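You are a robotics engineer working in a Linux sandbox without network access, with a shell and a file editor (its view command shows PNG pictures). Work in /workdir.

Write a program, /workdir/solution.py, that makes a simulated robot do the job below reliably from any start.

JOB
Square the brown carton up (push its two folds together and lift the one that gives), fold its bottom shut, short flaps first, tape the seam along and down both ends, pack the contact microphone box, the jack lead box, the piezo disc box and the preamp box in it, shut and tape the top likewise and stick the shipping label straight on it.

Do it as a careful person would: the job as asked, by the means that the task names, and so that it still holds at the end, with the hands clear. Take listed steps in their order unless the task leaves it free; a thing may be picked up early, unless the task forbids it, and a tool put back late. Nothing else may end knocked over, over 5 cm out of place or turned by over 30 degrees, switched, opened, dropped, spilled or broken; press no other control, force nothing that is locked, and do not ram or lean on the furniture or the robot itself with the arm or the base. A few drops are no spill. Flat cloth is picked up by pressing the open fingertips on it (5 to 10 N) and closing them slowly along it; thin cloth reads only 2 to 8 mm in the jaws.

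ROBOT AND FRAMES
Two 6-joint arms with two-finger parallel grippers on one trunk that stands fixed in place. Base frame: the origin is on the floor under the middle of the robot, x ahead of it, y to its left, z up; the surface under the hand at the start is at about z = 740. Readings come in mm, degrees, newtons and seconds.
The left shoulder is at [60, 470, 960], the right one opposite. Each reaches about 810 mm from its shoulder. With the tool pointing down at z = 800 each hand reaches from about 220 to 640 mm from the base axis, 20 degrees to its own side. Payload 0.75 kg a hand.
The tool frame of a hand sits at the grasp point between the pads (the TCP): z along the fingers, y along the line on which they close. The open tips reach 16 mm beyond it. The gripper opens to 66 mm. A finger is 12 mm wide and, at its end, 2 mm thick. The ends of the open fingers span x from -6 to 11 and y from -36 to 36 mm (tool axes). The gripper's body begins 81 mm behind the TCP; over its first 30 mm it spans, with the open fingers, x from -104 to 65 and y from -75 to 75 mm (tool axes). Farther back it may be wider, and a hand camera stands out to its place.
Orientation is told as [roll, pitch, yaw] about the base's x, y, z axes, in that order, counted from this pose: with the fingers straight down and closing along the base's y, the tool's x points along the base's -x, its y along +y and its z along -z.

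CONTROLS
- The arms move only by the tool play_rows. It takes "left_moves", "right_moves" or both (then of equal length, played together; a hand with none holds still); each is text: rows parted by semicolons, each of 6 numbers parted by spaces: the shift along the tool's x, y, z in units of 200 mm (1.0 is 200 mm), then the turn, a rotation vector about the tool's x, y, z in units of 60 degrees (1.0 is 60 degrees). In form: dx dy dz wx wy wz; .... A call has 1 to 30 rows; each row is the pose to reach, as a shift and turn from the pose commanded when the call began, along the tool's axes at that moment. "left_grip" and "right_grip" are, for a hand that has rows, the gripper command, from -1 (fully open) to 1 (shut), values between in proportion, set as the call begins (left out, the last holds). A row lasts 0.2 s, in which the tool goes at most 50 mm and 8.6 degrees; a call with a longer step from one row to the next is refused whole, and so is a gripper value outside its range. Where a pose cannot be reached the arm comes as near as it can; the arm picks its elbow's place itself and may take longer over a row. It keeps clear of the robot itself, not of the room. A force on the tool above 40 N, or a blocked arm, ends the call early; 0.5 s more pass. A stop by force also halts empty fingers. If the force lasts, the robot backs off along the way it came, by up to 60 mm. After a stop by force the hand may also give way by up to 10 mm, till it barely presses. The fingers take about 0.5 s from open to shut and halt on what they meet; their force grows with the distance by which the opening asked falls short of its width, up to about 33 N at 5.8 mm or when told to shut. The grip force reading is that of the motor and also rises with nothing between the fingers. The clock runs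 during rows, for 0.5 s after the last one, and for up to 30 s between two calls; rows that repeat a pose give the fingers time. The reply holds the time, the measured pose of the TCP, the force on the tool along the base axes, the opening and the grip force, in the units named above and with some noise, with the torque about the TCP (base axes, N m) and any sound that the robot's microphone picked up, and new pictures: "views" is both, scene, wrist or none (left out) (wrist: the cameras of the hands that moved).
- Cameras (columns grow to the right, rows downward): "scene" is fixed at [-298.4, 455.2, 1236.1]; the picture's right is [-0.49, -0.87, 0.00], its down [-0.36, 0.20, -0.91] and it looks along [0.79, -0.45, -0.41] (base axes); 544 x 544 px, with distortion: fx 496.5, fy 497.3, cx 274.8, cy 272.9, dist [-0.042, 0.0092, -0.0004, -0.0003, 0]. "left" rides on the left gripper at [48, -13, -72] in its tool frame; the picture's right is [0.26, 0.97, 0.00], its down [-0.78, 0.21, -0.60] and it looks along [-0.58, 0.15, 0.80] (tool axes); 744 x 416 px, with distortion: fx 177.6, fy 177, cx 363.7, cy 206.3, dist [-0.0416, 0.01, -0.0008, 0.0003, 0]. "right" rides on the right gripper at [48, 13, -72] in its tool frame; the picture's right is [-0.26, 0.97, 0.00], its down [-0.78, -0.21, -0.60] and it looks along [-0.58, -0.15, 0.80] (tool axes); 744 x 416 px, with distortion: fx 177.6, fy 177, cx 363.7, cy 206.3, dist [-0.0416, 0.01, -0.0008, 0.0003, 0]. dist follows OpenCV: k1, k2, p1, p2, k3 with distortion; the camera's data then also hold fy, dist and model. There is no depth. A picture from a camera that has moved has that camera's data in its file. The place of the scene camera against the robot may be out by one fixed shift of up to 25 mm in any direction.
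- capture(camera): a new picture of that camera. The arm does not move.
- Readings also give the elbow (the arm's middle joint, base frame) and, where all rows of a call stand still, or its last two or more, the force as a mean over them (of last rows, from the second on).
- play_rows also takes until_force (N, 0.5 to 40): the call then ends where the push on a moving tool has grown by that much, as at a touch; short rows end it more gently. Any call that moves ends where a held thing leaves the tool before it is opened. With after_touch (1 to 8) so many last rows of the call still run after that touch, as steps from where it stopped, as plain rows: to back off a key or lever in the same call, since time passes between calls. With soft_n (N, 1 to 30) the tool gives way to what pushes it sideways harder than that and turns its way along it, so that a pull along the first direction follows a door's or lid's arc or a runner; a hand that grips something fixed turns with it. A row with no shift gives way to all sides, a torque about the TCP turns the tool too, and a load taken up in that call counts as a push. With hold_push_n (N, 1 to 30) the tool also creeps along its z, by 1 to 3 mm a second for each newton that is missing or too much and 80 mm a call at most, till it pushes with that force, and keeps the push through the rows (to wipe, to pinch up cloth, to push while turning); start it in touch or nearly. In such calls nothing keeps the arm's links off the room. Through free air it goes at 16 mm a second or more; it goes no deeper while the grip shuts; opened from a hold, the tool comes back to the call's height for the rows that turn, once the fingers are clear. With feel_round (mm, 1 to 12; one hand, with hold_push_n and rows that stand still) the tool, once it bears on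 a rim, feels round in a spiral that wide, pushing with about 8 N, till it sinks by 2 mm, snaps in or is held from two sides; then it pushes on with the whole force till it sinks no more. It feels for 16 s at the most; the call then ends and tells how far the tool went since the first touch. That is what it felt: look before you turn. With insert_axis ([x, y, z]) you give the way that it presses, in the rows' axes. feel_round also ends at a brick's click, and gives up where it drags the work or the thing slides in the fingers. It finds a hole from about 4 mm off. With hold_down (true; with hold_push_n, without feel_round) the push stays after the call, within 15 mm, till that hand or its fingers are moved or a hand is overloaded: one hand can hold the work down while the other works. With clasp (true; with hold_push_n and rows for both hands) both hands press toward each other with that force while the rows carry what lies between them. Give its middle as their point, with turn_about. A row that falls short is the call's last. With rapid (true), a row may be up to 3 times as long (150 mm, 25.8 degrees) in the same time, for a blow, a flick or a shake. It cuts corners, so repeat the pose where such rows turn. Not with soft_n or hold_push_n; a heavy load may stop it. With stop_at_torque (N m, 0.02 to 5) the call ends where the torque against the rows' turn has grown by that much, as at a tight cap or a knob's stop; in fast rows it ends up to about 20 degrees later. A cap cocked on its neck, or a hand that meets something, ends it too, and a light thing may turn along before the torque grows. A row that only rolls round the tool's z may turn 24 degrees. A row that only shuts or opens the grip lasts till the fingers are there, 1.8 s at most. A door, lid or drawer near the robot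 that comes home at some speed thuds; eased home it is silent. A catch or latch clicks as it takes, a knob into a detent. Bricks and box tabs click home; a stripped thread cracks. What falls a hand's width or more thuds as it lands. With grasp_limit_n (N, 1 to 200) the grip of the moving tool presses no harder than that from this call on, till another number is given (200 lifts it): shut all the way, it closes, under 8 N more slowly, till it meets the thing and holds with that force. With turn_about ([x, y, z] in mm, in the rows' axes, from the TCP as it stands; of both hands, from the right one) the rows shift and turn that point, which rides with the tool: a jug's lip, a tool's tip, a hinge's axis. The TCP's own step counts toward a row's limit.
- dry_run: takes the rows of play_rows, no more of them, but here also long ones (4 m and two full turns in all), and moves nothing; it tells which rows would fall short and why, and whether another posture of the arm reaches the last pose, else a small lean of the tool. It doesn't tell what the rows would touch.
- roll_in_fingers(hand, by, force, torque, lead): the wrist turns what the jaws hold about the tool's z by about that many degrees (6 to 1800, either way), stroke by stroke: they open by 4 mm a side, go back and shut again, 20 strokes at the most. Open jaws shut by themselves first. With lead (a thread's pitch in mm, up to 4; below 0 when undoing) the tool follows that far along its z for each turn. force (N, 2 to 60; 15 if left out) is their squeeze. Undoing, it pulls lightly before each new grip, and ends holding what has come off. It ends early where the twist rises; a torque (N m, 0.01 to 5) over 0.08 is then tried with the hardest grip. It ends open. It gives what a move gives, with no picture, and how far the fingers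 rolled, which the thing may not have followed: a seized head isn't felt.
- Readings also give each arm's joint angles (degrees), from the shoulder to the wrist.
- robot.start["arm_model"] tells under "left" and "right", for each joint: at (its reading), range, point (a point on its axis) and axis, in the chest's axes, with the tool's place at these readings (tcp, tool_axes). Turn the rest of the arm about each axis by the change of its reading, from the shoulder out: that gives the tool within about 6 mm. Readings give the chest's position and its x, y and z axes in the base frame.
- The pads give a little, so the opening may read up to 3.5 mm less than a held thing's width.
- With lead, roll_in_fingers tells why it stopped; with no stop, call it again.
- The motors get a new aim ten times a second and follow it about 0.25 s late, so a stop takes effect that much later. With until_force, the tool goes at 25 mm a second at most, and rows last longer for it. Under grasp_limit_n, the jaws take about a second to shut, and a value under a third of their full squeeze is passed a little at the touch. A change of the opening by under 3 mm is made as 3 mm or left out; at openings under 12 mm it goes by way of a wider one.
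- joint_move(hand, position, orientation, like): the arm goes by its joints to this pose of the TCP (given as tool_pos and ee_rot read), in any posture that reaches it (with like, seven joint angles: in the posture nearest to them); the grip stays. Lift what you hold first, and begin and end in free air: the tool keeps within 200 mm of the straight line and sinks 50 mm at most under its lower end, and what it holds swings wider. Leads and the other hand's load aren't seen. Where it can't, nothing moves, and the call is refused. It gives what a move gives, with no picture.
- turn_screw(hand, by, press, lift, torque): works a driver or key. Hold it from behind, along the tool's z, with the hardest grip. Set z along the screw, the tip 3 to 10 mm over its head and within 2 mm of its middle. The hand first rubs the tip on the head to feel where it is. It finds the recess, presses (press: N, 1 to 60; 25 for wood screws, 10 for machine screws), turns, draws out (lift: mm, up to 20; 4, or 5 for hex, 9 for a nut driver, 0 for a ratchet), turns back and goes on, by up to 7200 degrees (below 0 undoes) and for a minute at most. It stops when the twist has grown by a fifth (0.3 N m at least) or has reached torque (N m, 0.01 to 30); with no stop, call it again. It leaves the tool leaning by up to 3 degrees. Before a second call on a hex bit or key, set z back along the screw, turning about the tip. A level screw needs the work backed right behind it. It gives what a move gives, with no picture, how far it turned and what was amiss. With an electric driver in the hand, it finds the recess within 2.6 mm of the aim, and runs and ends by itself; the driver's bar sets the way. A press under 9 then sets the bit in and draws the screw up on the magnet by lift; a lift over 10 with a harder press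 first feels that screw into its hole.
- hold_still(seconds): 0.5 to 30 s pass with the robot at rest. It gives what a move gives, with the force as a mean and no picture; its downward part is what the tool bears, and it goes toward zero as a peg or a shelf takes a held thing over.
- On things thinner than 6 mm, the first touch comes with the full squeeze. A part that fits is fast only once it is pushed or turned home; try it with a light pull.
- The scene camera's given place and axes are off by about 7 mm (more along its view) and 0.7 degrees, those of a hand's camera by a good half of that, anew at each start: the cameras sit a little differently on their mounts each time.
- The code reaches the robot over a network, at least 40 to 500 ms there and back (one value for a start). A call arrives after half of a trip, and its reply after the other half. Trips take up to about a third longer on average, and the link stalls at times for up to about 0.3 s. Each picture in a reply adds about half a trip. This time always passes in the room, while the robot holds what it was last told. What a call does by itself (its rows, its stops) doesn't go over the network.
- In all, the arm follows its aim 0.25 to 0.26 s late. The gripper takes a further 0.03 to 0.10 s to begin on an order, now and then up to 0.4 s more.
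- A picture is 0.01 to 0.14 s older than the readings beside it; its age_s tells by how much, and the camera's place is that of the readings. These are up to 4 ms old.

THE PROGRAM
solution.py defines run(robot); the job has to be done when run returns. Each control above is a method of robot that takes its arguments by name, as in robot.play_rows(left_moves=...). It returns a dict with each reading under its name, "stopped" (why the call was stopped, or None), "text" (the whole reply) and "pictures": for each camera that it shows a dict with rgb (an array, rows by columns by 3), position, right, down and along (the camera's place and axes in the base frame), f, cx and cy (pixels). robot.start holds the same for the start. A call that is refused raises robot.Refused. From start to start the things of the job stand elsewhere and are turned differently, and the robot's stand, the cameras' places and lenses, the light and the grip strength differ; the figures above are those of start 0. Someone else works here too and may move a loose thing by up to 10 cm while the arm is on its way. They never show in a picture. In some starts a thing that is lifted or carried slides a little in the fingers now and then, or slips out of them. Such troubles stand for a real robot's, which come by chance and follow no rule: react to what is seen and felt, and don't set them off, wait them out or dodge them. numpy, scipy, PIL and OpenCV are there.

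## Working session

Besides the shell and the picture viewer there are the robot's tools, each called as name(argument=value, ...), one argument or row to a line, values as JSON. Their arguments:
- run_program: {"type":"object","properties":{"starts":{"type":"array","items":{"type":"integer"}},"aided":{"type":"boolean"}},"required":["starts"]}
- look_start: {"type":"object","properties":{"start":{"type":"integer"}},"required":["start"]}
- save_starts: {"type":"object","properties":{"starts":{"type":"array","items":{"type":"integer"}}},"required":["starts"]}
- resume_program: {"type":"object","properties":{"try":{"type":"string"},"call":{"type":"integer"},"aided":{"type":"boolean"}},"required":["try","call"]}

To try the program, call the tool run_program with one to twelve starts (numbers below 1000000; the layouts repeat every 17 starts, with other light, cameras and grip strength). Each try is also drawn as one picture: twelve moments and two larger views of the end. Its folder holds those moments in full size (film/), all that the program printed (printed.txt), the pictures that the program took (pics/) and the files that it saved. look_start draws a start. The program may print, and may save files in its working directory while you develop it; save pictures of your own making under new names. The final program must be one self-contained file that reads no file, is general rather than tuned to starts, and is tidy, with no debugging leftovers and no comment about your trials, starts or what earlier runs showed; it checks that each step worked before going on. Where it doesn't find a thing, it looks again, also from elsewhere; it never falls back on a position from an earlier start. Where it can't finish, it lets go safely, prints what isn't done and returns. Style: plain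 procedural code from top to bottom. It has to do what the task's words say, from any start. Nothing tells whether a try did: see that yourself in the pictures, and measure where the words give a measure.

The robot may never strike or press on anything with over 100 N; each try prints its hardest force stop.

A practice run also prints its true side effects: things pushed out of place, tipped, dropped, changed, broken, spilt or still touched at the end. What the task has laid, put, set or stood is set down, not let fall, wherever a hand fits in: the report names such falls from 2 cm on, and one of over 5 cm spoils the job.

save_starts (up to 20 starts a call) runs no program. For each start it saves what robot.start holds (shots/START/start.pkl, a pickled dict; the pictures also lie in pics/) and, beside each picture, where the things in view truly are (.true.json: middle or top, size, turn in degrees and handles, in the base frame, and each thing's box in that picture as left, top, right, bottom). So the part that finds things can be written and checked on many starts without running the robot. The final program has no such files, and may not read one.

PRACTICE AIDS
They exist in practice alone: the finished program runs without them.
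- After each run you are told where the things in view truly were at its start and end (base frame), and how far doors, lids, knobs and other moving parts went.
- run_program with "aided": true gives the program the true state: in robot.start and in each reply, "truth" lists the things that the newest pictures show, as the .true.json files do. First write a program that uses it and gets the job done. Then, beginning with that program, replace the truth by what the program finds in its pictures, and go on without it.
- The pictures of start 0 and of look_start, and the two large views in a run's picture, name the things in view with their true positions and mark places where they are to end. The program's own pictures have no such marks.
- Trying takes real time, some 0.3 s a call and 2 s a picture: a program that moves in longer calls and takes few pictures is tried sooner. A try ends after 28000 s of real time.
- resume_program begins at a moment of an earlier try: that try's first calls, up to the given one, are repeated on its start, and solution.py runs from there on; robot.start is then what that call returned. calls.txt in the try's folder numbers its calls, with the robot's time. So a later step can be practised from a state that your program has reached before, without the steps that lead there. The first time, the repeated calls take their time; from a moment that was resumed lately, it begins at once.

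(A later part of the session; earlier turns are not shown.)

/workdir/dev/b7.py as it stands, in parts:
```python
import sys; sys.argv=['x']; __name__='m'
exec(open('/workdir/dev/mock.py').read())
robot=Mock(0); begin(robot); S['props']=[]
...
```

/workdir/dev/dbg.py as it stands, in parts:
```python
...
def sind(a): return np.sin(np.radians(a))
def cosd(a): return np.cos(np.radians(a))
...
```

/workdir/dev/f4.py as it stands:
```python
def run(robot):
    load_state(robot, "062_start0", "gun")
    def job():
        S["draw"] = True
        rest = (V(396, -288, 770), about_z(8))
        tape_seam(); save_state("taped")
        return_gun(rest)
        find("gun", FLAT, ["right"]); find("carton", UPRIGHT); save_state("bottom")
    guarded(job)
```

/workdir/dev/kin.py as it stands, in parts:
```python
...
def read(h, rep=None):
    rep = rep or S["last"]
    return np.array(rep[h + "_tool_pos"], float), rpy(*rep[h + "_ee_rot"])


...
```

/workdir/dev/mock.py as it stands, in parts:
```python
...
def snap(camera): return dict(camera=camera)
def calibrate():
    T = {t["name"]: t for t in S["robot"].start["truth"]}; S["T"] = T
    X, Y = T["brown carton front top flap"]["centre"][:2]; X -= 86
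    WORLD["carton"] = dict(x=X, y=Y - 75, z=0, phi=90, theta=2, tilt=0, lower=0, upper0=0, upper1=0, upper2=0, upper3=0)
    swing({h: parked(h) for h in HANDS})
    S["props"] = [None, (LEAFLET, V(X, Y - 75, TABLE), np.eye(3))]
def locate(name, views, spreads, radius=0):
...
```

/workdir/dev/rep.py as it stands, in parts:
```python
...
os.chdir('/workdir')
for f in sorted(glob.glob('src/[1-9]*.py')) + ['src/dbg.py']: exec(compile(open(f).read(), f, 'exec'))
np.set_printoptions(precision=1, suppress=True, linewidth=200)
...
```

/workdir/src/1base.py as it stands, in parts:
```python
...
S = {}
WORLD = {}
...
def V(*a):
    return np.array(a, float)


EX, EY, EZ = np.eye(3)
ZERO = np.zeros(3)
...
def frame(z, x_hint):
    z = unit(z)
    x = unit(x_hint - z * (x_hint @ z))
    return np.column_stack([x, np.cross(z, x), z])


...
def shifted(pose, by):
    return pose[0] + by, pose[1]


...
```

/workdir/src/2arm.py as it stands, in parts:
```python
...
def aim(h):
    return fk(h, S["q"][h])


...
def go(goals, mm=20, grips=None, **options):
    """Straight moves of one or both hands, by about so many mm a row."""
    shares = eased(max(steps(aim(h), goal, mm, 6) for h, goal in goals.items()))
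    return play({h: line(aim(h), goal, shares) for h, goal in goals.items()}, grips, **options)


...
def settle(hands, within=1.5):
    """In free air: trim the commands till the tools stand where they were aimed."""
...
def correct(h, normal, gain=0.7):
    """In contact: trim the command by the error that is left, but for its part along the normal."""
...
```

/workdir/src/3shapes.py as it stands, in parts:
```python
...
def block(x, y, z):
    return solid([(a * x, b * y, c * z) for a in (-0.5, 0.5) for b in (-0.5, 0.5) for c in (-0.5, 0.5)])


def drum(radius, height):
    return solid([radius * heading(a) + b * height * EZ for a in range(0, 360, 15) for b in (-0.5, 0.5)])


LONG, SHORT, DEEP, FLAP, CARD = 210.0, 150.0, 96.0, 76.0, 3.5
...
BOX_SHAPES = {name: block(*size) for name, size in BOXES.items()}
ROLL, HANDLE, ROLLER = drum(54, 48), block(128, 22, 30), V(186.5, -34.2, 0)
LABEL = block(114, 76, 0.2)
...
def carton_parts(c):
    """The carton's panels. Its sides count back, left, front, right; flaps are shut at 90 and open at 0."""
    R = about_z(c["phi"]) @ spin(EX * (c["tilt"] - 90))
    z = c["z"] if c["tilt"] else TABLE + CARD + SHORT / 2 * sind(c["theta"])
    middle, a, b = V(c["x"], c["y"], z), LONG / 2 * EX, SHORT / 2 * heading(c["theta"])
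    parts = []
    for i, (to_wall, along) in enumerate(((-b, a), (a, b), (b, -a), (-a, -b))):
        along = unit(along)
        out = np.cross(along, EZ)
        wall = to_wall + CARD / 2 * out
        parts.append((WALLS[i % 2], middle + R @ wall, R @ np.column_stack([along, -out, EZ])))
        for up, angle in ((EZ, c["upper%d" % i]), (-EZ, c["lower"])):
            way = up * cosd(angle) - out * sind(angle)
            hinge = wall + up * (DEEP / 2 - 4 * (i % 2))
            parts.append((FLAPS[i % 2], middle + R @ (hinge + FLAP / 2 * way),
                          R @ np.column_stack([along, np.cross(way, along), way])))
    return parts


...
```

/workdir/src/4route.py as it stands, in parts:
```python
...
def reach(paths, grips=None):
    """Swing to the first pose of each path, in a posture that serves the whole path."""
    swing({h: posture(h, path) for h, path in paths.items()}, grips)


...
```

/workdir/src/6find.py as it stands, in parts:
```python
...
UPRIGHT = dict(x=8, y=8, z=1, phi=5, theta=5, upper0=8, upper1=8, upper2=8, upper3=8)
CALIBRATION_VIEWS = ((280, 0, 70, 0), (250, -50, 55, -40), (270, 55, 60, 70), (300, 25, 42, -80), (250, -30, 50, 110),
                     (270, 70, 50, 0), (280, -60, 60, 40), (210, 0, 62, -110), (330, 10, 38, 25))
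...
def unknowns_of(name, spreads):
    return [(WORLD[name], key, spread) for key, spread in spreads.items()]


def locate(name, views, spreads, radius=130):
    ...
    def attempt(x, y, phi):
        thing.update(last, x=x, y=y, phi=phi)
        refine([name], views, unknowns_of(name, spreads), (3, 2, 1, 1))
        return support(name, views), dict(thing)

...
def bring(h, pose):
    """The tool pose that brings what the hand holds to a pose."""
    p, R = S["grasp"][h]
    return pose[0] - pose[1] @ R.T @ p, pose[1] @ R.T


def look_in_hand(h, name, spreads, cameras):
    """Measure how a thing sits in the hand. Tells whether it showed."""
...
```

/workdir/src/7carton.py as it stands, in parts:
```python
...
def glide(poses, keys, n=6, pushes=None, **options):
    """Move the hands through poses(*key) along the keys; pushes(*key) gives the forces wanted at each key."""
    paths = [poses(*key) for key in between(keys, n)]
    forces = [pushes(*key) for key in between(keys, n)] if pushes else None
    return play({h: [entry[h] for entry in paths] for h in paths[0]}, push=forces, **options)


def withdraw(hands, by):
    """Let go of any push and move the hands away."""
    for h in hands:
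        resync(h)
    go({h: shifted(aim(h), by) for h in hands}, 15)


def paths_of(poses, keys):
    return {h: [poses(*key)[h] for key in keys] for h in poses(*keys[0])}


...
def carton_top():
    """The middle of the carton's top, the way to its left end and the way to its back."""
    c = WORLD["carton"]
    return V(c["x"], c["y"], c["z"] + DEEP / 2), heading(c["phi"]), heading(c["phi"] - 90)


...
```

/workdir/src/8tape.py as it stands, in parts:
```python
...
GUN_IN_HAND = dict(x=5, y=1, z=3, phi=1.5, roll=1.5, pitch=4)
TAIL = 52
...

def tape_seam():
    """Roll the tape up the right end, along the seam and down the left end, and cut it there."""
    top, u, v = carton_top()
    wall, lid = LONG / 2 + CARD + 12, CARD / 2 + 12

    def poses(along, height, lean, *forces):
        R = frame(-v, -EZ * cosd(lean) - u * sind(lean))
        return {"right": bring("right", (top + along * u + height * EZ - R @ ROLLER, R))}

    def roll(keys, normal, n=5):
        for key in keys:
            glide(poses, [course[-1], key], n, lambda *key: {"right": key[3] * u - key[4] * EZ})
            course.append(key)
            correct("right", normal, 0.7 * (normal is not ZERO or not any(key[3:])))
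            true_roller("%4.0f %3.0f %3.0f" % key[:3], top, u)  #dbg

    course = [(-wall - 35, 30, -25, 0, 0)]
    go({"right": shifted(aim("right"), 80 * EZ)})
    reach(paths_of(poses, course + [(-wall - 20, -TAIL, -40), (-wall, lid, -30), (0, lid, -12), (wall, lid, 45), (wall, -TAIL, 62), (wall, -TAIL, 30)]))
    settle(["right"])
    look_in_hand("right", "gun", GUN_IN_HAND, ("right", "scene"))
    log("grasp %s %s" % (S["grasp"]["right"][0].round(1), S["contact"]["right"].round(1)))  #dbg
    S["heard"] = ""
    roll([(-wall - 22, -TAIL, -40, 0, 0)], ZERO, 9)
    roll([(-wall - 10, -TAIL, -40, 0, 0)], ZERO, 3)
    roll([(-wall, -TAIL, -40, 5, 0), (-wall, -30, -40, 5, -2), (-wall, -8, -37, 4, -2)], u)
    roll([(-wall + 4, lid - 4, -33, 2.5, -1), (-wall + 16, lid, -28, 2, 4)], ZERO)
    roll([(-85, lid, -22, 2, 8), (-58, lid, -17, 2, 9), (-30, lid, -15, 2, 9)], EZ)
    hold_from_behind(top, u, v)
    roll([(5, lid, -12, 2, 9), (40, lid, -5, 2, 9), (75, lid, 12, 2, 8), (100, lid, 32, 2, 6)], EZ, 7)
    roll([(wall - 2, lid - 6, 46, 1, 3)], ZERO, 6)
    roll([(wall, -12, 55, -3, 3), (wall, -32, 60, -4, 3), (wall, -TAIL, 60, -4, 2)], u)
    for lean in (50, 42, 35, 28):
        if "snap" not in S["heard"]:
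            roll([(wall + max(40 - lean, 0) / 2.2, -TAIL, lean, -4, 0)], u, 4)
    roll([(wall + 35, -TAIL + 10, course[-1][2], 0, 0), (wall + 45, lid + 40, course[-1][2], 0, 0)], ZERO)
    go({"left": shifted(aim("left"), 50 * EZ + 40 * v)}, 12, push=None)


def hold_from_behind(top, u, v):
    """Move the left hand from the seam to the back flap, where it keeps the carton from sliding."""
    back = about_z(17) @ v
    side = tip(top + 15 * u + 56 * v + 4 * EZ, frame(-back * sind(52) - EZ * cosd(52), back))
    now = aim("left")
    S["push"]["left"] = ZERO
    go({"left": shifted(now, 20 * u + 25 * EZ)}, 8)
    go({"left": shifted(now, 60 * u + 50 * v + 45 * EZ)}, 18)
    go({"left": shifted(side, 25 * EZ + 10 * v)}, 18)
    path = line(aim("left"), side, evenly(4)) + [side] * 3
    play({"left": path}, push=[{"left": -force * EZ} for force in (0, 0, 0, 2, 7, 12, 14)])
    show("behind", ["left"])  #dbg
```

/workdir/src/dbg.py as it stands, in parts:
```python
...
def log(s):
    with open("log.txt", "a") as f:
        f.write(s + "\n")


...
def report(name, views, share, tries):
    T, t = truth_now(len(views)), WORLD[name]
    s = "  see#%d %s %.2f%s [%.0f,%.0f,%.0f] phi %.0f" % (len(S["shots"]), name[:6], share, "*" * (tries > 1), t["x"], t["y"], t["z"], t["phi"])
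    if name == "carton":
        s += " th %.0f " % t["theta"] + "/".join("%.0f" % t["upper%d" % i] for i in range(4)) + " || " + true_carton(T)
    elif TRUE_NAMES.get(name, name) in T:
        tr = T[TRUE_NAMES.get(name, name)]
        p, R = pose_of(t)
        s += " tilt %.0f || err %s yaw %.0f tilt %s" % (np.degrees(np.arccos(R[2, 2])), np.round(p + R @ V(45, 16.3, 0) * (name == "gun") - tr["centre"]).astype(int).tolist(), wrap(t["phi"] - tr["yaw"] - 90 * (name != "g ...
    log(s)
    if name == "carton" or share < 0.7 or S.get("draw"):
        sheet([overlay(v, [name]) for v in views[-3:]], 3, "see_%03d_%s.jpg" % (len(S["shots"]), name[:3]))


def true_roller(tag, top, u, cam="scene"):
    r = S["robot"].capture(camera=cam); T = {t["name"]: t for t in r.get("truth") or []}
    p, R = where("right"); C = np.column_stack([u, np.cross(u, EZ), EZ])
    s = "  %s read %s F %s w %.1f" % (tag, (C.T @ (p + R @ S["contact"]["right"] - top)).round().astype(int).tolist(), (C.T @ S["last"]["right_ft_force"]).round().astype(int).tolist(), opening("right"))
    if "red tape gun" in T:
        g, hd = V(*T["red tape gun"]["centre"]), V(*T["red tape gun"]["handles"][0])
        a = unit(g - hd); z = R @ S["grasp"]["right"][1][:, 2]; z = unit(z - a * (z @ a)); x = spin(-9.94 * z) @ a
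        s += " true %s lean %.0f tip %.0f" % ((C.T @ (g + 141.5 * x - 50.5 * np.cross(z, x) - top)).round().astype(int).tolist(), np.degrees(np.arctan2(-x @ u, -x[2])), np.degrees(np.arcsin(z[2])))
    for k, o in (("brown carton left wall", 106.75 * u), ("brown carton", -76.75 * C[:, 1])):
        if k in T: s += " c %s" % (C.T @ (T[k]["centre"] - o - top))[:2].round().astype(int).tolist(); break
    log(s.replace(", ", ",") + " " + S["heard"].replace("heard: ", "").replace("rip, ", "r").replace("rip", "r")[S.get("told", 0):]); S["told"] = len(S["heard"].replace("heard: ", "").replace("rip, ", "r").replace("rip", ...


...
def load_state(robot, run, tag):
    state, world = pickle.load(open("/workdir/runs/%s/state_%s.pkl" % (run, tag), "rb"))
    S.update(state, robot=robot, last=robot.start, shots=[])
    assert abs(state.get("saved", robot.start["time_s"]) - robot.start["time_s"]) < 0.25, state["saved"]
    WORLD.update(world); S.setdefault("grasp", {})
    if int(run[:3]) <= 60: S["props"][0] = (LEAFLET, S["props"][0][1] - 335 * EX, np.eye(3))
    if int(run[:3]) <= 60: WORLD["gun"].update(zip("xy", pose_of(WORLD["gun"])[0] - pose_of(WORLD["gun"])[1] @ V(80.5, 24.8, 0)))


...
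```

```bash
cd /workdir && python3 - <<'EOF'
s=open('src/3shapes.py').read()
s=s.replace("drum(54, 48), block(128, 22, 30), V(186.5, -34.2, 0)","drum(54.5, 48), block(128, 22, 30), V(186.5, -33, 0)").replace("V(80.5, 24.8, 0)","V(81, 27, 0)")
s=s.replace('''(-EZ, c["lower"])):''','''(-EZ, c["lower"] + c["sway"] * (1, 0, -1, 0)[i])):''')
open('src/3shapes.py','w').write(s)
s=open('src/6find.py').read()
s=s.replace("tilt=0, lower=0, upper0","tilt=0, lower=0, sway=0, upper0")
s=s.replace('''unknowns_of(name, spreads), (3, 2, 1, 1))''','''unknowns_of(name, spreads), (5, 3, 2, 1, 1)["base" not in thing:])''')
s=s.replace('''CALIBRATION_VIEWS =''','''SHUT = dict(x=4, y=4, phi=2, sway=4)
CALIBRATION_VIEWS =''')
open('src/6find.py','w').write(s)
s=open('src/dbg.py').read()
s=s.replace('''S.setdefault("grasp", {})''','''S.setdefault("grasp", {}); WORLD["carton"].setdefault("sway", 0)''').replace("V(45, 16.3, 0)","V(45, 17.5, 0)")
s=s.replace('''[k]["centre"] - o - top))''','''[k]["centre"] - o - top))''')
open('src/dbg.py','w').write(s)
s=open('dev/mock.py').read()
s=s.replace("tilt=0, lower=0, upper0","tilt=0, lower=0, sway=0, upper0")
open('dev/mock.py','w').write(s)
s=open('src/8tape.py').read()
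a=s.index('def tape_seam'); b=s.index('def hold_from_behind')
s=s[:a]+'''def tape_seam():
    """Roll the tape up the right end, along the seam and down the left end, and cut it there."""
    top, u, v = carton_top()
    wall, lid = LONG / 2 + CARD + 12, CARD / 2 + 12

    def poses(along, height, lean, *forces):
        top, u, v = carton_top()
        R = frame(-v, -EZ * cosd(lean) - u * sind(lean))
        return {"right": bring("right", (top + along * u + height * EZ - R @ ROLLER, R))}

    def roll(keys, normal, n=5):
        for key in keys:
            glide(poses, [course[-1], key], n, lambda *key: {"right": key[3] * u - key[4] * EZ})
            course.append(key)
            correct("right", normal, 0.7 * (normal is not ZERO or not any(key[3:])))
            true_roller("%4.0f %3.0f %3.0f" % key[:3], *carton_top()[:2])  #dbg

    course = [(-wall - 35, 30, -25, 0, 0)]
    go({"right": shifted(aim("right"), 80 * EZ)})
    reach(paths_of(poses, course + [(-wall - 20, -TAIL, -40), (-wall, lid, -30), (0, lid, -12), (wall, lid, 45), (wall, -TAIL, 62), (wall, -TAIL, 30)]))
    settle(["right"])
    look_in_hand("right", "gun", GUN_IN_HAND, ("right", "scene"))
    log("grasp %s %s" % (S["grasp"]["right"][0].round(1), S["contact"]["right"].round(1)))  #dbg
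    look_at_seam()
    S["heard"] = ""
    roll([(-wall - 22, -TAIL, -40, 0, 0)], ZERO, 9)
    roll([(-wall - 10, -TAIL, -40, 0, 0)], ZERO, 3)
    roll([(-wall, -TAIL, -40, 5, 0), (-wall, -30, -40, 5, -2), (-wall, -8, -37, 4, -2)], u)
    roll([(-wall + 2, lid - 6, -33, 2, -1), (-wall + 14, lid, -28, 1, 4)], ZERO)
    roll([(-85, lid, -22, 1, 8), (-58, lid, -17, 1, 9), (-30, lid, -15, 1, 9)], EZ)
    hold_from_behind(top, u, v)
    look_at_seam()
    roll([(5, lid, -12, 1, 9), (40, lid, -5, 1, 10), (72, lid, 12, 1, 9)], EZ, 7)
    look_at_seam()
    roll([(96, lid, 30, 0, 7)], EZ, 7)
    roll([(wall - 3, lid - 6, 45, -1, 3)], ZERO, 6)
    roll([(wall, -12, 55, -3, 3), (wall, -32, 60, -4, 3), (wall, -TAIL, 60, -4, 2)], u)
    for lean in (50, 42, 35, 28):
        if "snap" not in S["heard"]:
            roll([(wall + max(40 - lean, 0) / 2.2, -TAIL, lean, -3, 0)], u, 4)
    roll([(wall + 30, -TAIL + 10, min(course[-1][2], 35), 0, 0), (wall + 30, lid + 25, 15, 0, 0)], ZERO, 7)
    withdraw(["left"], 50 * EZ + 40 * v)


def look_at_seam():
    locate("carton", [snap("scene"), snap("left")], SHUT, 0)


'''+s[b:]
open('src/8tape.py','w').write(s)
EOF
./mk.sh fm.py; python3 dev/mock.py 0; tail -2 /tmp/mock/log.txt | cut -c1-200; ./mk.sh f4.py; for f in e33a e33 e34; do echo "#### $f"; cat dev/$f.py; done
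```

```text
call 36 hands within 12
call 37 hands within 8
mock 0 ok: 83 calls, t=217, cpu 1.3
   150  39  15 read [145,-1,37] F [0,0,0] w 3.0 
gun down t=214.0 | r [397,-283,768] off [5,3,3] F [0,0,0] w 3.0
#### e33a
SKEW = np.degrees(np.arctan2(78.5, 108.5))
def cradle(h, c, delta, rho, gap=0, slope=30, level=-12):
    d = heading(delta)
    T = turn(d, rho)
    s = -MIRROR[h]
    w, k = s * d, T @ EZ
    p = slope * cosd(rho)
    R = frame(-w * cosd(p) - k * sind(p), k)
    return tip(c + level * k + w * (133.9 + gap + 6 * abs(sind(p))) - 33 * s * T @ heading(delta + 2 * (SKEW - 45)), R)

#### e33
SKEW = np.degrees(np.arctan2(78.5, 108.5))
def cradle(h, c, delta, rho, gap=0, side=1, slope=30, level=-12):
    """side=1: long axis at delta + SKEW before the roll."""
    d = heading(delta)
    T = turn(d, rho)
    s = -MIRROR[h]
    w, k = s * T @ heading(delta + side * (SKEW - 45)), T @ EZ
    p = slope * cosd(rho)
    R = frame(-w * cosd(p) - k * sind(p), k)
    return tip(c + level * k + s * 133.9 * d + w * (gap - 33 + 6 * abs(sind(p))), R)

def run(robot):
    load_state(robot, "045_start2")
    for h in HANDS:
        S["point"][h] = V(0, 0, 16); S["trim"][h] = np.zeros(6)
    keys = np.array([(389, -20, 864, 105, 0), (395, -15, 890, 100, 0), (410, -10, 935, 95, 0)] + [(410, -10, 935, 95, r) for r in range(30, 181, 30)] + [(410, -10, 830, 105, 180), (410, -10, 800, 110, 180), (410, -10, 786, 110, 180)], float)
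    at = lambda h, k, gap=0: cradle(h, k[:3], k[3], k[4], gap)
    def high(h): p, R = at(h, keys[0], 45); return p + V(0, 0, 70), R
    path = lambda h: [high(h), at(h, keys[0], 45)] + [at(h, k) for k in keys]
    go({h: (S["aim"][h][0] + V(-20, -40 * MIRROR[h], 60), S["aim"][h][1]) for h in HANDS}, grips={h: 66 for h in HANDS})
    qs = {h: posture_for(h, path(h)) for h in HANDS}
    swing(qs); show("swung")
    go({h: at(h, keys[0], 45) for h in HANDS}, mm=15); show("near")
    push = lambda phi, f: {h: MIRROR[h] * f * heading(phi) for h in HANDS}
    go({h: at(h, keys[0]) for h in HANDS}, mm=6)
    play({h: [at(h, keys[0])] * 5 for h in HANDS}, push=push(105, 10), views="both"); show("clasp"); truth()
    for a, b in zip(keys, keys[1:]):
        n = max(steps(at(h, a), at(h, b), 12, 4) for h in HANDS)
        play({h: [at(h, a + (b - a) * t) for t in np.arange(1, n + 1) / n] for h in HANDS}, push=push(b[3], 10), views="scene"); show(str(b)); truth()
        if S["last"]["stopped"] or np.linalg.norm(where("left")[0] - where("right")[0]) < np.linalg.norm(S["aim"]["left"][0] - S["aim"]["right"][0]) - 22: return
    play({h: [at(h, keys[-1])] * 3 for h in HANDS}, push=push(135, 0))
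    go({h: at(h, keys[-1], 45) for h in HANDS}, mm=8, views="both"); show("free"); truth()
    carton_now(things())
#### e34
def spread(h, c, phi, a, r, out, along=0, width=0, lift=0, lean=20):
    """Inner pad on the inner face of a long flap that stands at angle a; the hand leans outward by `out`."""
    s = -MIRROR[h]
    u, w = s * heading(phi), s * heading(phi - 90)
    f, n = EZ * cosd(a) - w * sind(a), w * cosd(a) + EZ * sind(a)
    up, side = EZ * cosd(out) + w * sind(out), w * cosd(out) - EZ * sind(out)
    R = frame(-(up * cosd(lean) + u * sind(lean)), u)
    return tip(V(*c[:2], 838 + lift) + 76.75 * w + along * u + r * f - (2 * n if width else 0) + side * width / 2, R)

def run(robot):
    load_state(robot, "045_start2")
    for h in HANDS:
        S["point"][h] = V(0, 0, 16); S["trim"][h] = np.zeros(6)
    keys = np.array([(389, -20, 864, 105, 0), (400, -15, 935, 100, 0), (400, -15, 935, 100, 180), (395, -20, 805, 128, 180), (395, -20, 783, 128, 180)], float)
    at = lambda h, k, gap=0: cradle(h, k[:3], k[3], k[4], gap)
    def high(h): p, R = at(h, keys[0], 45); return p + V(0, 0, 70), R
    path = lambda h: [high(h), at(h, keys[0], 45)] + [at(h, a + (b - a) * t) for a, b in zip(keys, keys[1:]) for t in np.linspace(0, 1, 7)]
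    go({h: (S["aim"][h][0] + V(-20, -40 * MIRROR[h], 60), S["aim"][h][1]) for h in HANDS}, grips={h: 66 for h in HANDS})
    swing({h: posture_for(h, path(h)) for h in HANDS}); show("swung")
    go({h: at(h, keys[0], 45) for h in HANDS}, mm=15); show("near")
    push = lambda phi, f: {h: MIRROR[h] * f * heading(phi) for h in HANDS}
    go({h: at(h, keys[0]) for h in HANDS}, mm=6)
    play({h: [at(h, keys[0])] * 5 for h in HANDS}, push=push(105, 10)); show("clasp")
    for a, b in zip(keys, keys[1:]):
        n = max(int(abs(b[4] - a[4]) / 6), *(steps(at(h, a), at(h, b), 12, 4) for h in HANDS))
        play({h: [at(h, a + (b - a) * t) for t in np.arange(1, n + 1) / n] for h in HANDS}, push=push(b[3], 10), views="scene"); show(str(b)); truth()
    play({h: [at(h, keys[-1] + V(0, 0, 6, 0, 0))] * 3 for h in HANDS}, push=push(135, 0))
    go({h: at(h, keys[-1] + V(0, 0, 20, 0, 0), 42) for h in HANDS}, mm=8, views="both"); show("free"); truth()
    c, phi = upright(things()) if "truth" in robot.start and robot.start["truth"] else (V(395, -20, 0), 92)
    for h in HANDS: S["point"][h] = V(0, 0, 16)
    go({h: (S["aim"][h][0] + V(-15, -MIRROR[h] * 30, 150), frame(V(0, MIRROR[h] * 0.8, -1), -MIRROR[h] * EY)) for h in HANDS}, grips={h: 40 for h in HANDS})
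    c1 = V(400, -20, 0)
    path = lambda h: [spread(h, c, phi, 0, 100, 0, 25), spread(h, c, phi, 0, 50, 0, 25), spread(h, c1, 135, 0, 50, 0, 25), spread(h, c1, 135, -35, 50, 35, 25), spread(h, c1, 135, -100, 52, 10, 0, 50)]
    swing({h: posture_for(h, path(h)) for h in HANDS}); settle(HANDS); show("above")
    go({h: path(h)[1] for h in HANDS}, mm=10)
    play({h: [path(h)[1]] * 3 for h in HANDS}, {h: 0 for h in HANDS}, views="scene"); show("pinch"); truth()
    ts = np.linspace(0, 1, 15)[1:]
    play({h: [spread(h, c + (c1 - c) * t, phi + (135 - phi) * t, 0, 50, 0, 25, 0, 6 * min(1, 5 * t, 4.5 - 5 * t)) for t in ts] for h in HANDS}, views="scene"); show("yaw"); truth()
    play({h: [spread(h, c1, 135, -35 * t, 50, 35 * t, 25, 0, -2) for t in ts[1::2]] for h in HANDS}, views="scene"); show("35"); truth()
    play({h: [spread(h, c1, 135, -35, 50, 35, 25, 30 * t, -2) for t in (0.3, 0.6, 1)] for h in HANDS}, {h: 30 for h in HANDS}, views="scene"); show("open"); truth()
    keys = np.array([(-35, 50, 35, 25, 0, 0), (-60, 54, 35, 10, 2, 4), (-85, 56, 25, 0, 0, 5), (-105, 56, 15, 0, -1, 5)], float)
    for a, b in zip(keys, keys[1:]):
        play({h: [spread(h, c1, 135, *(a + (b - a) * t)[:4], 30) for t in ts[1::2]] for h in HANDS}, push={h: -MIRROR[h] * b[4] * heading(45) - b[5] * EZ for h in HANDS}, views="scene"); show(str(b)); truth()
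    go({h: spread(h, c1, 135, -60, 56, 15, 0, 30) for h in HANDS}, mm=10, push={h: np.zeros(3) for h in HANDS})
    go({h: spread(h, c1, 135, -25, 100, 15, 0, 30) for h in HANDS}, mm=15, views="both"); show("off"); truth()
    upright(things())
```

```bash
cd /workdir && cat dev/e36.py; cut -c1-150 runs/050_start2/log.txt | grep -v "walls\|^ *b " | head -50; echo; cat dev/e37.py dev/e38.py
```

```text
BOX = {"contact microphone box": (52, 36), "jack lead box": (50, 32), "piezo disc box": (48, 28), "preamp box": (46, 34)}
SLOT = {"contact microphone box": (1, 32, 17, 0), "jack lead box": (-1, 31, 16, 0), "piezo disc box": (1, 31, 10, 36), "preamp box": (-1, 30, 10, 32)}
AT = {"contact microphone box": (626, 345, 767, 122), "jack lead box": (378, 418, 765, 158), "piezo disc box": (503, 290, 763, -22), "preamp box": (365, 241, 762, 78)}
def run(robot):
    load_state(robot, "049_start2")
    h = "left"
    for k in HANDS: S["trim"][k] = np.zeros(6)
    go({k: (S["aim"][k][0] + V(-10, -MIRROR[k] * 50, 50), S["aim"][k][1]) for k in HANDS})
    swing({"right": posture_for("right", [(V(330, -300, 1000), frame(-EZ, -EX))])})
    c, phi = V(405, -17, 0), 126
    for name, (wide, high) in BOX.items():
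        if robot.start.get("truth"): c, phi = upright(things())
        u, v = heading(phi), heading(phi - 90)
        x, y, z, yaw = AT[name]
        top = V(x, y, z + high / 2)
        side, across, roll, floor = SLOT[name]
        up = EZ * cosd(roll) - side * v * sind(roll)
        spot = c + 16 * u + side * across * v + EZ * (748 + floor + (high - 13) * cosd(roll) + wide / 2 * sind(roll))
        out = []
        for lean in (8, 18, 28):
            for turned in (0, 180):
                a = heading(yaw + 90 + turned)
                if lean > 8 and a @ (SHOULDER[h] - top) < 0: continue
                grasp = tip(top - 13 * EZ, frame(-EZ * cosd(lean) - a * sind(lean), a))
                put = tip(spot, frame(-up * cosd(lean) - u * sind(lean), u))
                try: q = posture_for(h, [(grasp[0] + 70 * EZ, grasp[1]), grasp])
                except Failed: continue
                out.append((lean + abs(q[5]) / 10, lean, q, grasp, put))
        _, lean, q, grasp, put = min(out, key=lambda o: o[0]); log("%s lean %s q %s" % (name, lean, q.round()))
        above = (put[0] + V(0, 0, 985 - put[0][2]) + 10 * u, put[1])
        swing({h: q}, {h: 66}, views="wrist"); settle([h])
        go({h: grasp}, mm=12, views="wrist"); show("at", [h])
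        grip(h, 0, rows=6, grasp_limit_n=12); show("held", [h])
        go({h: (grasp[0] + 70 * EZ, grasp[1])}, mm=15); S["trim"][h] = np.zeros(6)
        go({h: (V(*(0.85 * grasp[0][:2] + 0.15 * SHOULDER[h][:2]), 960), grasp[1])})
        swing({h: posture_for(h, [above, put])}, views="both"); show("above", [h])
        go({h: (put[0] + 45 * EZ - side * 8 * v, put[1])}, mm=15, views="wrist"); show("in", [h]); trim(h)
        go({h: put}, mm=6, views="both"); show("put", [h])
        grip(h, wide + 7)
        go({h: (put[0] + 40 * up, put[1])}, mm=8)
        go({h: above}, mm=20); S["trim"][h] = np.zeros(6)
        go({h: (above[0] + V(-30, 120, 0), above[1])}, views="both"); show("out", [h])
        for t in S["last"].get("truth", []):
            if t["name"] in BOX: log("   %s along %.0f across %.0f z %.0f yaw %.0f tilt %s" % (t["name"][:6], (V(*t["centre"]) - c) @ u, (V(*t["centre"]) - c) @ v, t["centre"][2], t["yaw"] - phi, t["tilt"]))
    if robot.start.get("truth"): upright(things())
   truth: Kt=-52 Kw=89 brown carton [467, 29, 790] yaw -54.0 tilt 90 fb=90 ft=-49 lb=90 lt=-1 lw=91 rt=1 rw=91
   carton [405. -17.   0.] 126.0
contact microphone box lean 8 q [15. 48. 53. -6. 73. 48.]
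at t=408.7  | l [623,345,793] off [-1,1,5] F [0,-1,3] w 65.9
held t=411.6  | l [623,344,790] off [-1,1,2] F [8,-3,4] w 51.0
above t=418.0  | l [406,21,983] off [-4,-1,-2] F [-8,12,-4] w 51.0
in t=420.7  | l [410,9,835] off [0,0,-3] F [0,0,2] w 51.0
put t=423.0  | l [416,12,793] off [0,-1,0] F [0,-2,2] w 51.0
out t=429.9  | l [382,142,980] off [2,0,-5] F [5,-8,1] w 58.9
   contac along 15 across 36 z 764 yaw -88 tilt 4
   jack l along 368 across 234 z 765 yaw 32 tilt 0
   piezo  along 191 across 260 z 763 yaw -148 tilt 0
   preamp along 232 across 119 z 762 yaw -48 tilt 15
   truth: Kb=90 Kt=-52 Kw=89 brown carton [467, 28, 790] yaw -54.0 tilt 90 fb=90 ft=-49 lb=90 lt=-1 lw=91 rt=1
   carton [405. -17.   0.] 126.0
jack lead box lean 8 q [ 15.   6. 125. -11.  48.  90.]
at t=439.5  | l [378,417,785] off [1,1,2] F [0,0,3] w 65.9
held t=442.5  | l [379,416,786] off [2,0,2] F [-1,2,4] w 48.9
above t=450.5  | l [363,-10,982] off [-3,0,-3] F [-10,13,-5] w 48.9
in t=453.4  | l [379,-12,830] off [0,1,-3] F [1,0,2] w 48.9
put t=455.6  | l [372,-19,787] off [-1,-1,-1] F [1,-1,2] w 48.9
out t=462.8  | l [338,109,981] off [1,-2,-4] F [7,-7,0] w 57.0
   contac along 15 across 36 z 764 yaw -88 tilt 4
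   jack l along 18 across -37 z 762 yaw -90 tilt 4
   piezo  along 191 across 260 z 763 yaw -148 tilt 0
   preamp along 232 across 119 z 762 yaw -48 tilt 15
   truth: Kb=90 Kt=-52 Kw=89 brown carton [468, 29, 790] yaw -54.0 tilt 90 fb=90 ft=-49 lb=90 lt=-1 lw=91 rt=1
   carton [406. -17.   0.] 126.0
piezo disc box lean 8 q [ 19.  32.  84.   9.  64. -97.]
at t=470.7  | l [502,289,789] off [-2,-3,10] F [1,0,3] w 65.9
held t=474.0  | l [502,288,788] off [-2,-4,8] F [-6,1,4] w 46.7
above t=480.4  | l [409,23,983] off [-3,1,-2] F [-8,12,-4] w 46.7
in t=482.9  | l [410,9,862] off [-2,-1,-2] F [1,0,3] w 46.7
put t=485.2  | l [419,13,822] off [1,-1,3] F [0,-1,6] w 47.0
out t=491.7  | l [382,142,981] off [-1,-1,-4] F [6,-8,1] w 54.8
   contac along 16 across 35 z 764 yaw -88 tilt 4
   jack l along 19 across -38 z 762 yaw -90 tilt 4
   piezo  along 21 across 34 z 797 yaw -89 tilt 4
   preamp along 233 across 118 z 762 yaw -48 tilt 15
   truth: Kb=90 Kt=-52 Kw=89 brown carton [468, 29, 790] yaw -54.0 tilt 90 fb=90 ft=-49 lb=90 lt=-1 lw=91 rt=1
   carton [406. -17.   0.] 126.0
preamp box lean 8 q [ 39.  12. 117.  -5.  44.  31.]
at t=496.9  | l [364,241,783] off [1,0,1] F [1,-1,3] w 65.9
held t=499.9  | l [362,241,781] off [0,-1,0] F [-4,3,1] w 47.8
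   !! stopped in row 5 (left hand): the held thing left the tool; the commanded pose is now the measured one
above t=506.7  | l [364,-11,982] off [-3,-1,-3] F [-8,12,-4] w 0.0
in t=509.2  | l [380,-14,862] off [0,-1,-3] F [1,-1,4] w 0.0
put t=511.5  | l [372,-18,818] off [-1,1,-2] F [0,-1,4] w 0.0
out t=518.6  | l [338,108,979] off [1,-1,-6] F [7,-8,1] w 52.7
   contac along 16 across 35 z 764 yaw -88 tilt 4

def label_truth():
    for t in S["last"].get("truth", []):
        if "label" in t["name"]: log("   label %s yaw %s tilt %s z %s" % (t["centre"], t["yaw"], t["tilt"], t["foot_top_z"]))

def nip(at, yaw, pitch, back=0, up=1):
    z = heading(yaw) * cosd(pitch) - EZ * sind(pitch)
    return tip(at - back * z, frame(z, up * heading(yaw + 90)))

def run(robot):
    load_state(robot, "045_start2")
    for h in HANDS:
        S["point"][h] = V(0, 0, 16); S["trim"][h] = np.zeros(6)
    h = "right"
    L, a = V(504, -426, 813), -8
    at = L - (57 - 15) * heading(a)
    c, phi = V(389, -20, 914), 141
    put = c + 37 * heading(phi + 90) - 42 * heading(phi)
    P = lambda at, yaw, back=0: nip(at, yaw - 15, 25, back, -1)
    go({h: (S["aim"][h][0] + V(-40, -60, 40), S["aim"][h][1])}, grips={h: 26})
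    q = posture_for(h, [P(at + 90 * EZ, a, 30), P(at - 5 * EZ, a, 30), P(at, a), P(at + 160 * EZ, a)]); log(str(q.round()))
    swing({h: q}, views="both"); show("swung", [h])
    go({h: P(at - 10 * EZ, a, 30)}, mm=15); settle([h]); snap("right"); show("before", [h])
    go({h: P(at, a)}, mm=6, views="both"); show("in", [h]); label_truth()
    grip(h, 0, rows=4, grasp_limit_n=200, views="both"); show("shut", [h]); label_truth()
    go({h: P(at + 15 * EZ - 10 * heading(a), a)}, mm=4, views="both"); show("lift", [h]); label_truth()
    go({h: P(at + 60 * EZ - 30 * heading(a), a)}, mm=6, views="both"); show("lift", [h]); label_truth()
    go({h: P(at + 160 * EZ, a)}, mm=15, views="both"); show("lift", [h]); label_truth()
    path = line(S["aim"][h], P(put + 60 * EZ, phi), 30)
    print(follow(h, path) is not None)
    q = posture_for(h, [P(put + 60 * EZ, phi), P(put, phi)]); log(str(q.round()))
    for qq in joint_line(h, S["q"][h], q)[::3]: log("  %s %s" % (fk(h, qq)[0].round(), fk(h, qq)[1][:, 1].round(1)))
    swing({h: q}, views="both"); show("above", [h]); label_truth()
def label_truth():
    for t in S["last"].get("truth", []):
        if "label" in t["name"] and t["centre"][1] > -300:
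            c = V(*t["centre"]) - V(389, -20, 914)
            log("   label along %.0f across %.0f yaw %s tilt %s z %s" % (c @ heading(141), c @ heading(51), t["yaw"], t["tilt"], t["foot_top_z"]))

def nip(at, yaw, pitch, back=0, up=1):
    z = heading(yaw) * cosd(pitch) - EZ * sind(pitch)
    return tip(at - back * z, frame(z, up * heading(yaw + 90)))

def run(robot):
    load_state(robot, "051_start2")
    h = "right"
    c, phi = V(389, -20, 914), 141
    u, v = heading(phi), heading(phi - 90)
    put = c - 37 * v - 42 * u
    P = lambda at, yaw, back=0, pitch=25: nip(at, yaw - 15, pitch, back, -1)
    go({h: P(put + 30 * EZ - 15 * u, phi)}, mm=6, views="both"); show("down", [h]); label_truth()
    go({h: P(put + 10 * EZ - 19 * u, phi)}, mm=4, views="both"); show("down", [h]); label_truth()
    RL = frame(-EZ * cosd(40) - u * sind(40), u)
    L = lambda along, z, across=-37: tip(c + along * u + across * v + z * EZ, RL)
    swing({"left": posture_for("left", [L(20, 90), L(20, 0)])}, {"left": 30})
    go({"left": L(15, 20)}, mm=15, views="both"); show("left above", ["left"]); label_truth()
    go({"left": L(15, 3)}, mm=4, push={"left": -8 * EZ}, views="both"); show("left press", ["left"]); label_truth()
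    go({"left": L(-15, 3)}, mm=4, views="both"); show("left slide", ["left"]); label_truth()
    grip(h, 14, views="both"); show("open", [h]); label_truth()
    go({h: P(put + 10 * EZ - 45 * u, phi)}, mm=4, views="both"); show("back", [h]); label_truth()
    go({h: P(put + 60 * EZ - 70 * u - 70 * v, phi - 30)}, mm=15, views="both"); show("back", [h]); label_truth()
    go({"left": L(-58, 3)}, mm=4, views="both"); show("left slide", ["left"]); label_truth()
    go({"left": L(-50, 60)}, mm=10, push={"left": 0 * EZ}, views="both"); show("left up", ["left"]); label_truth()
```

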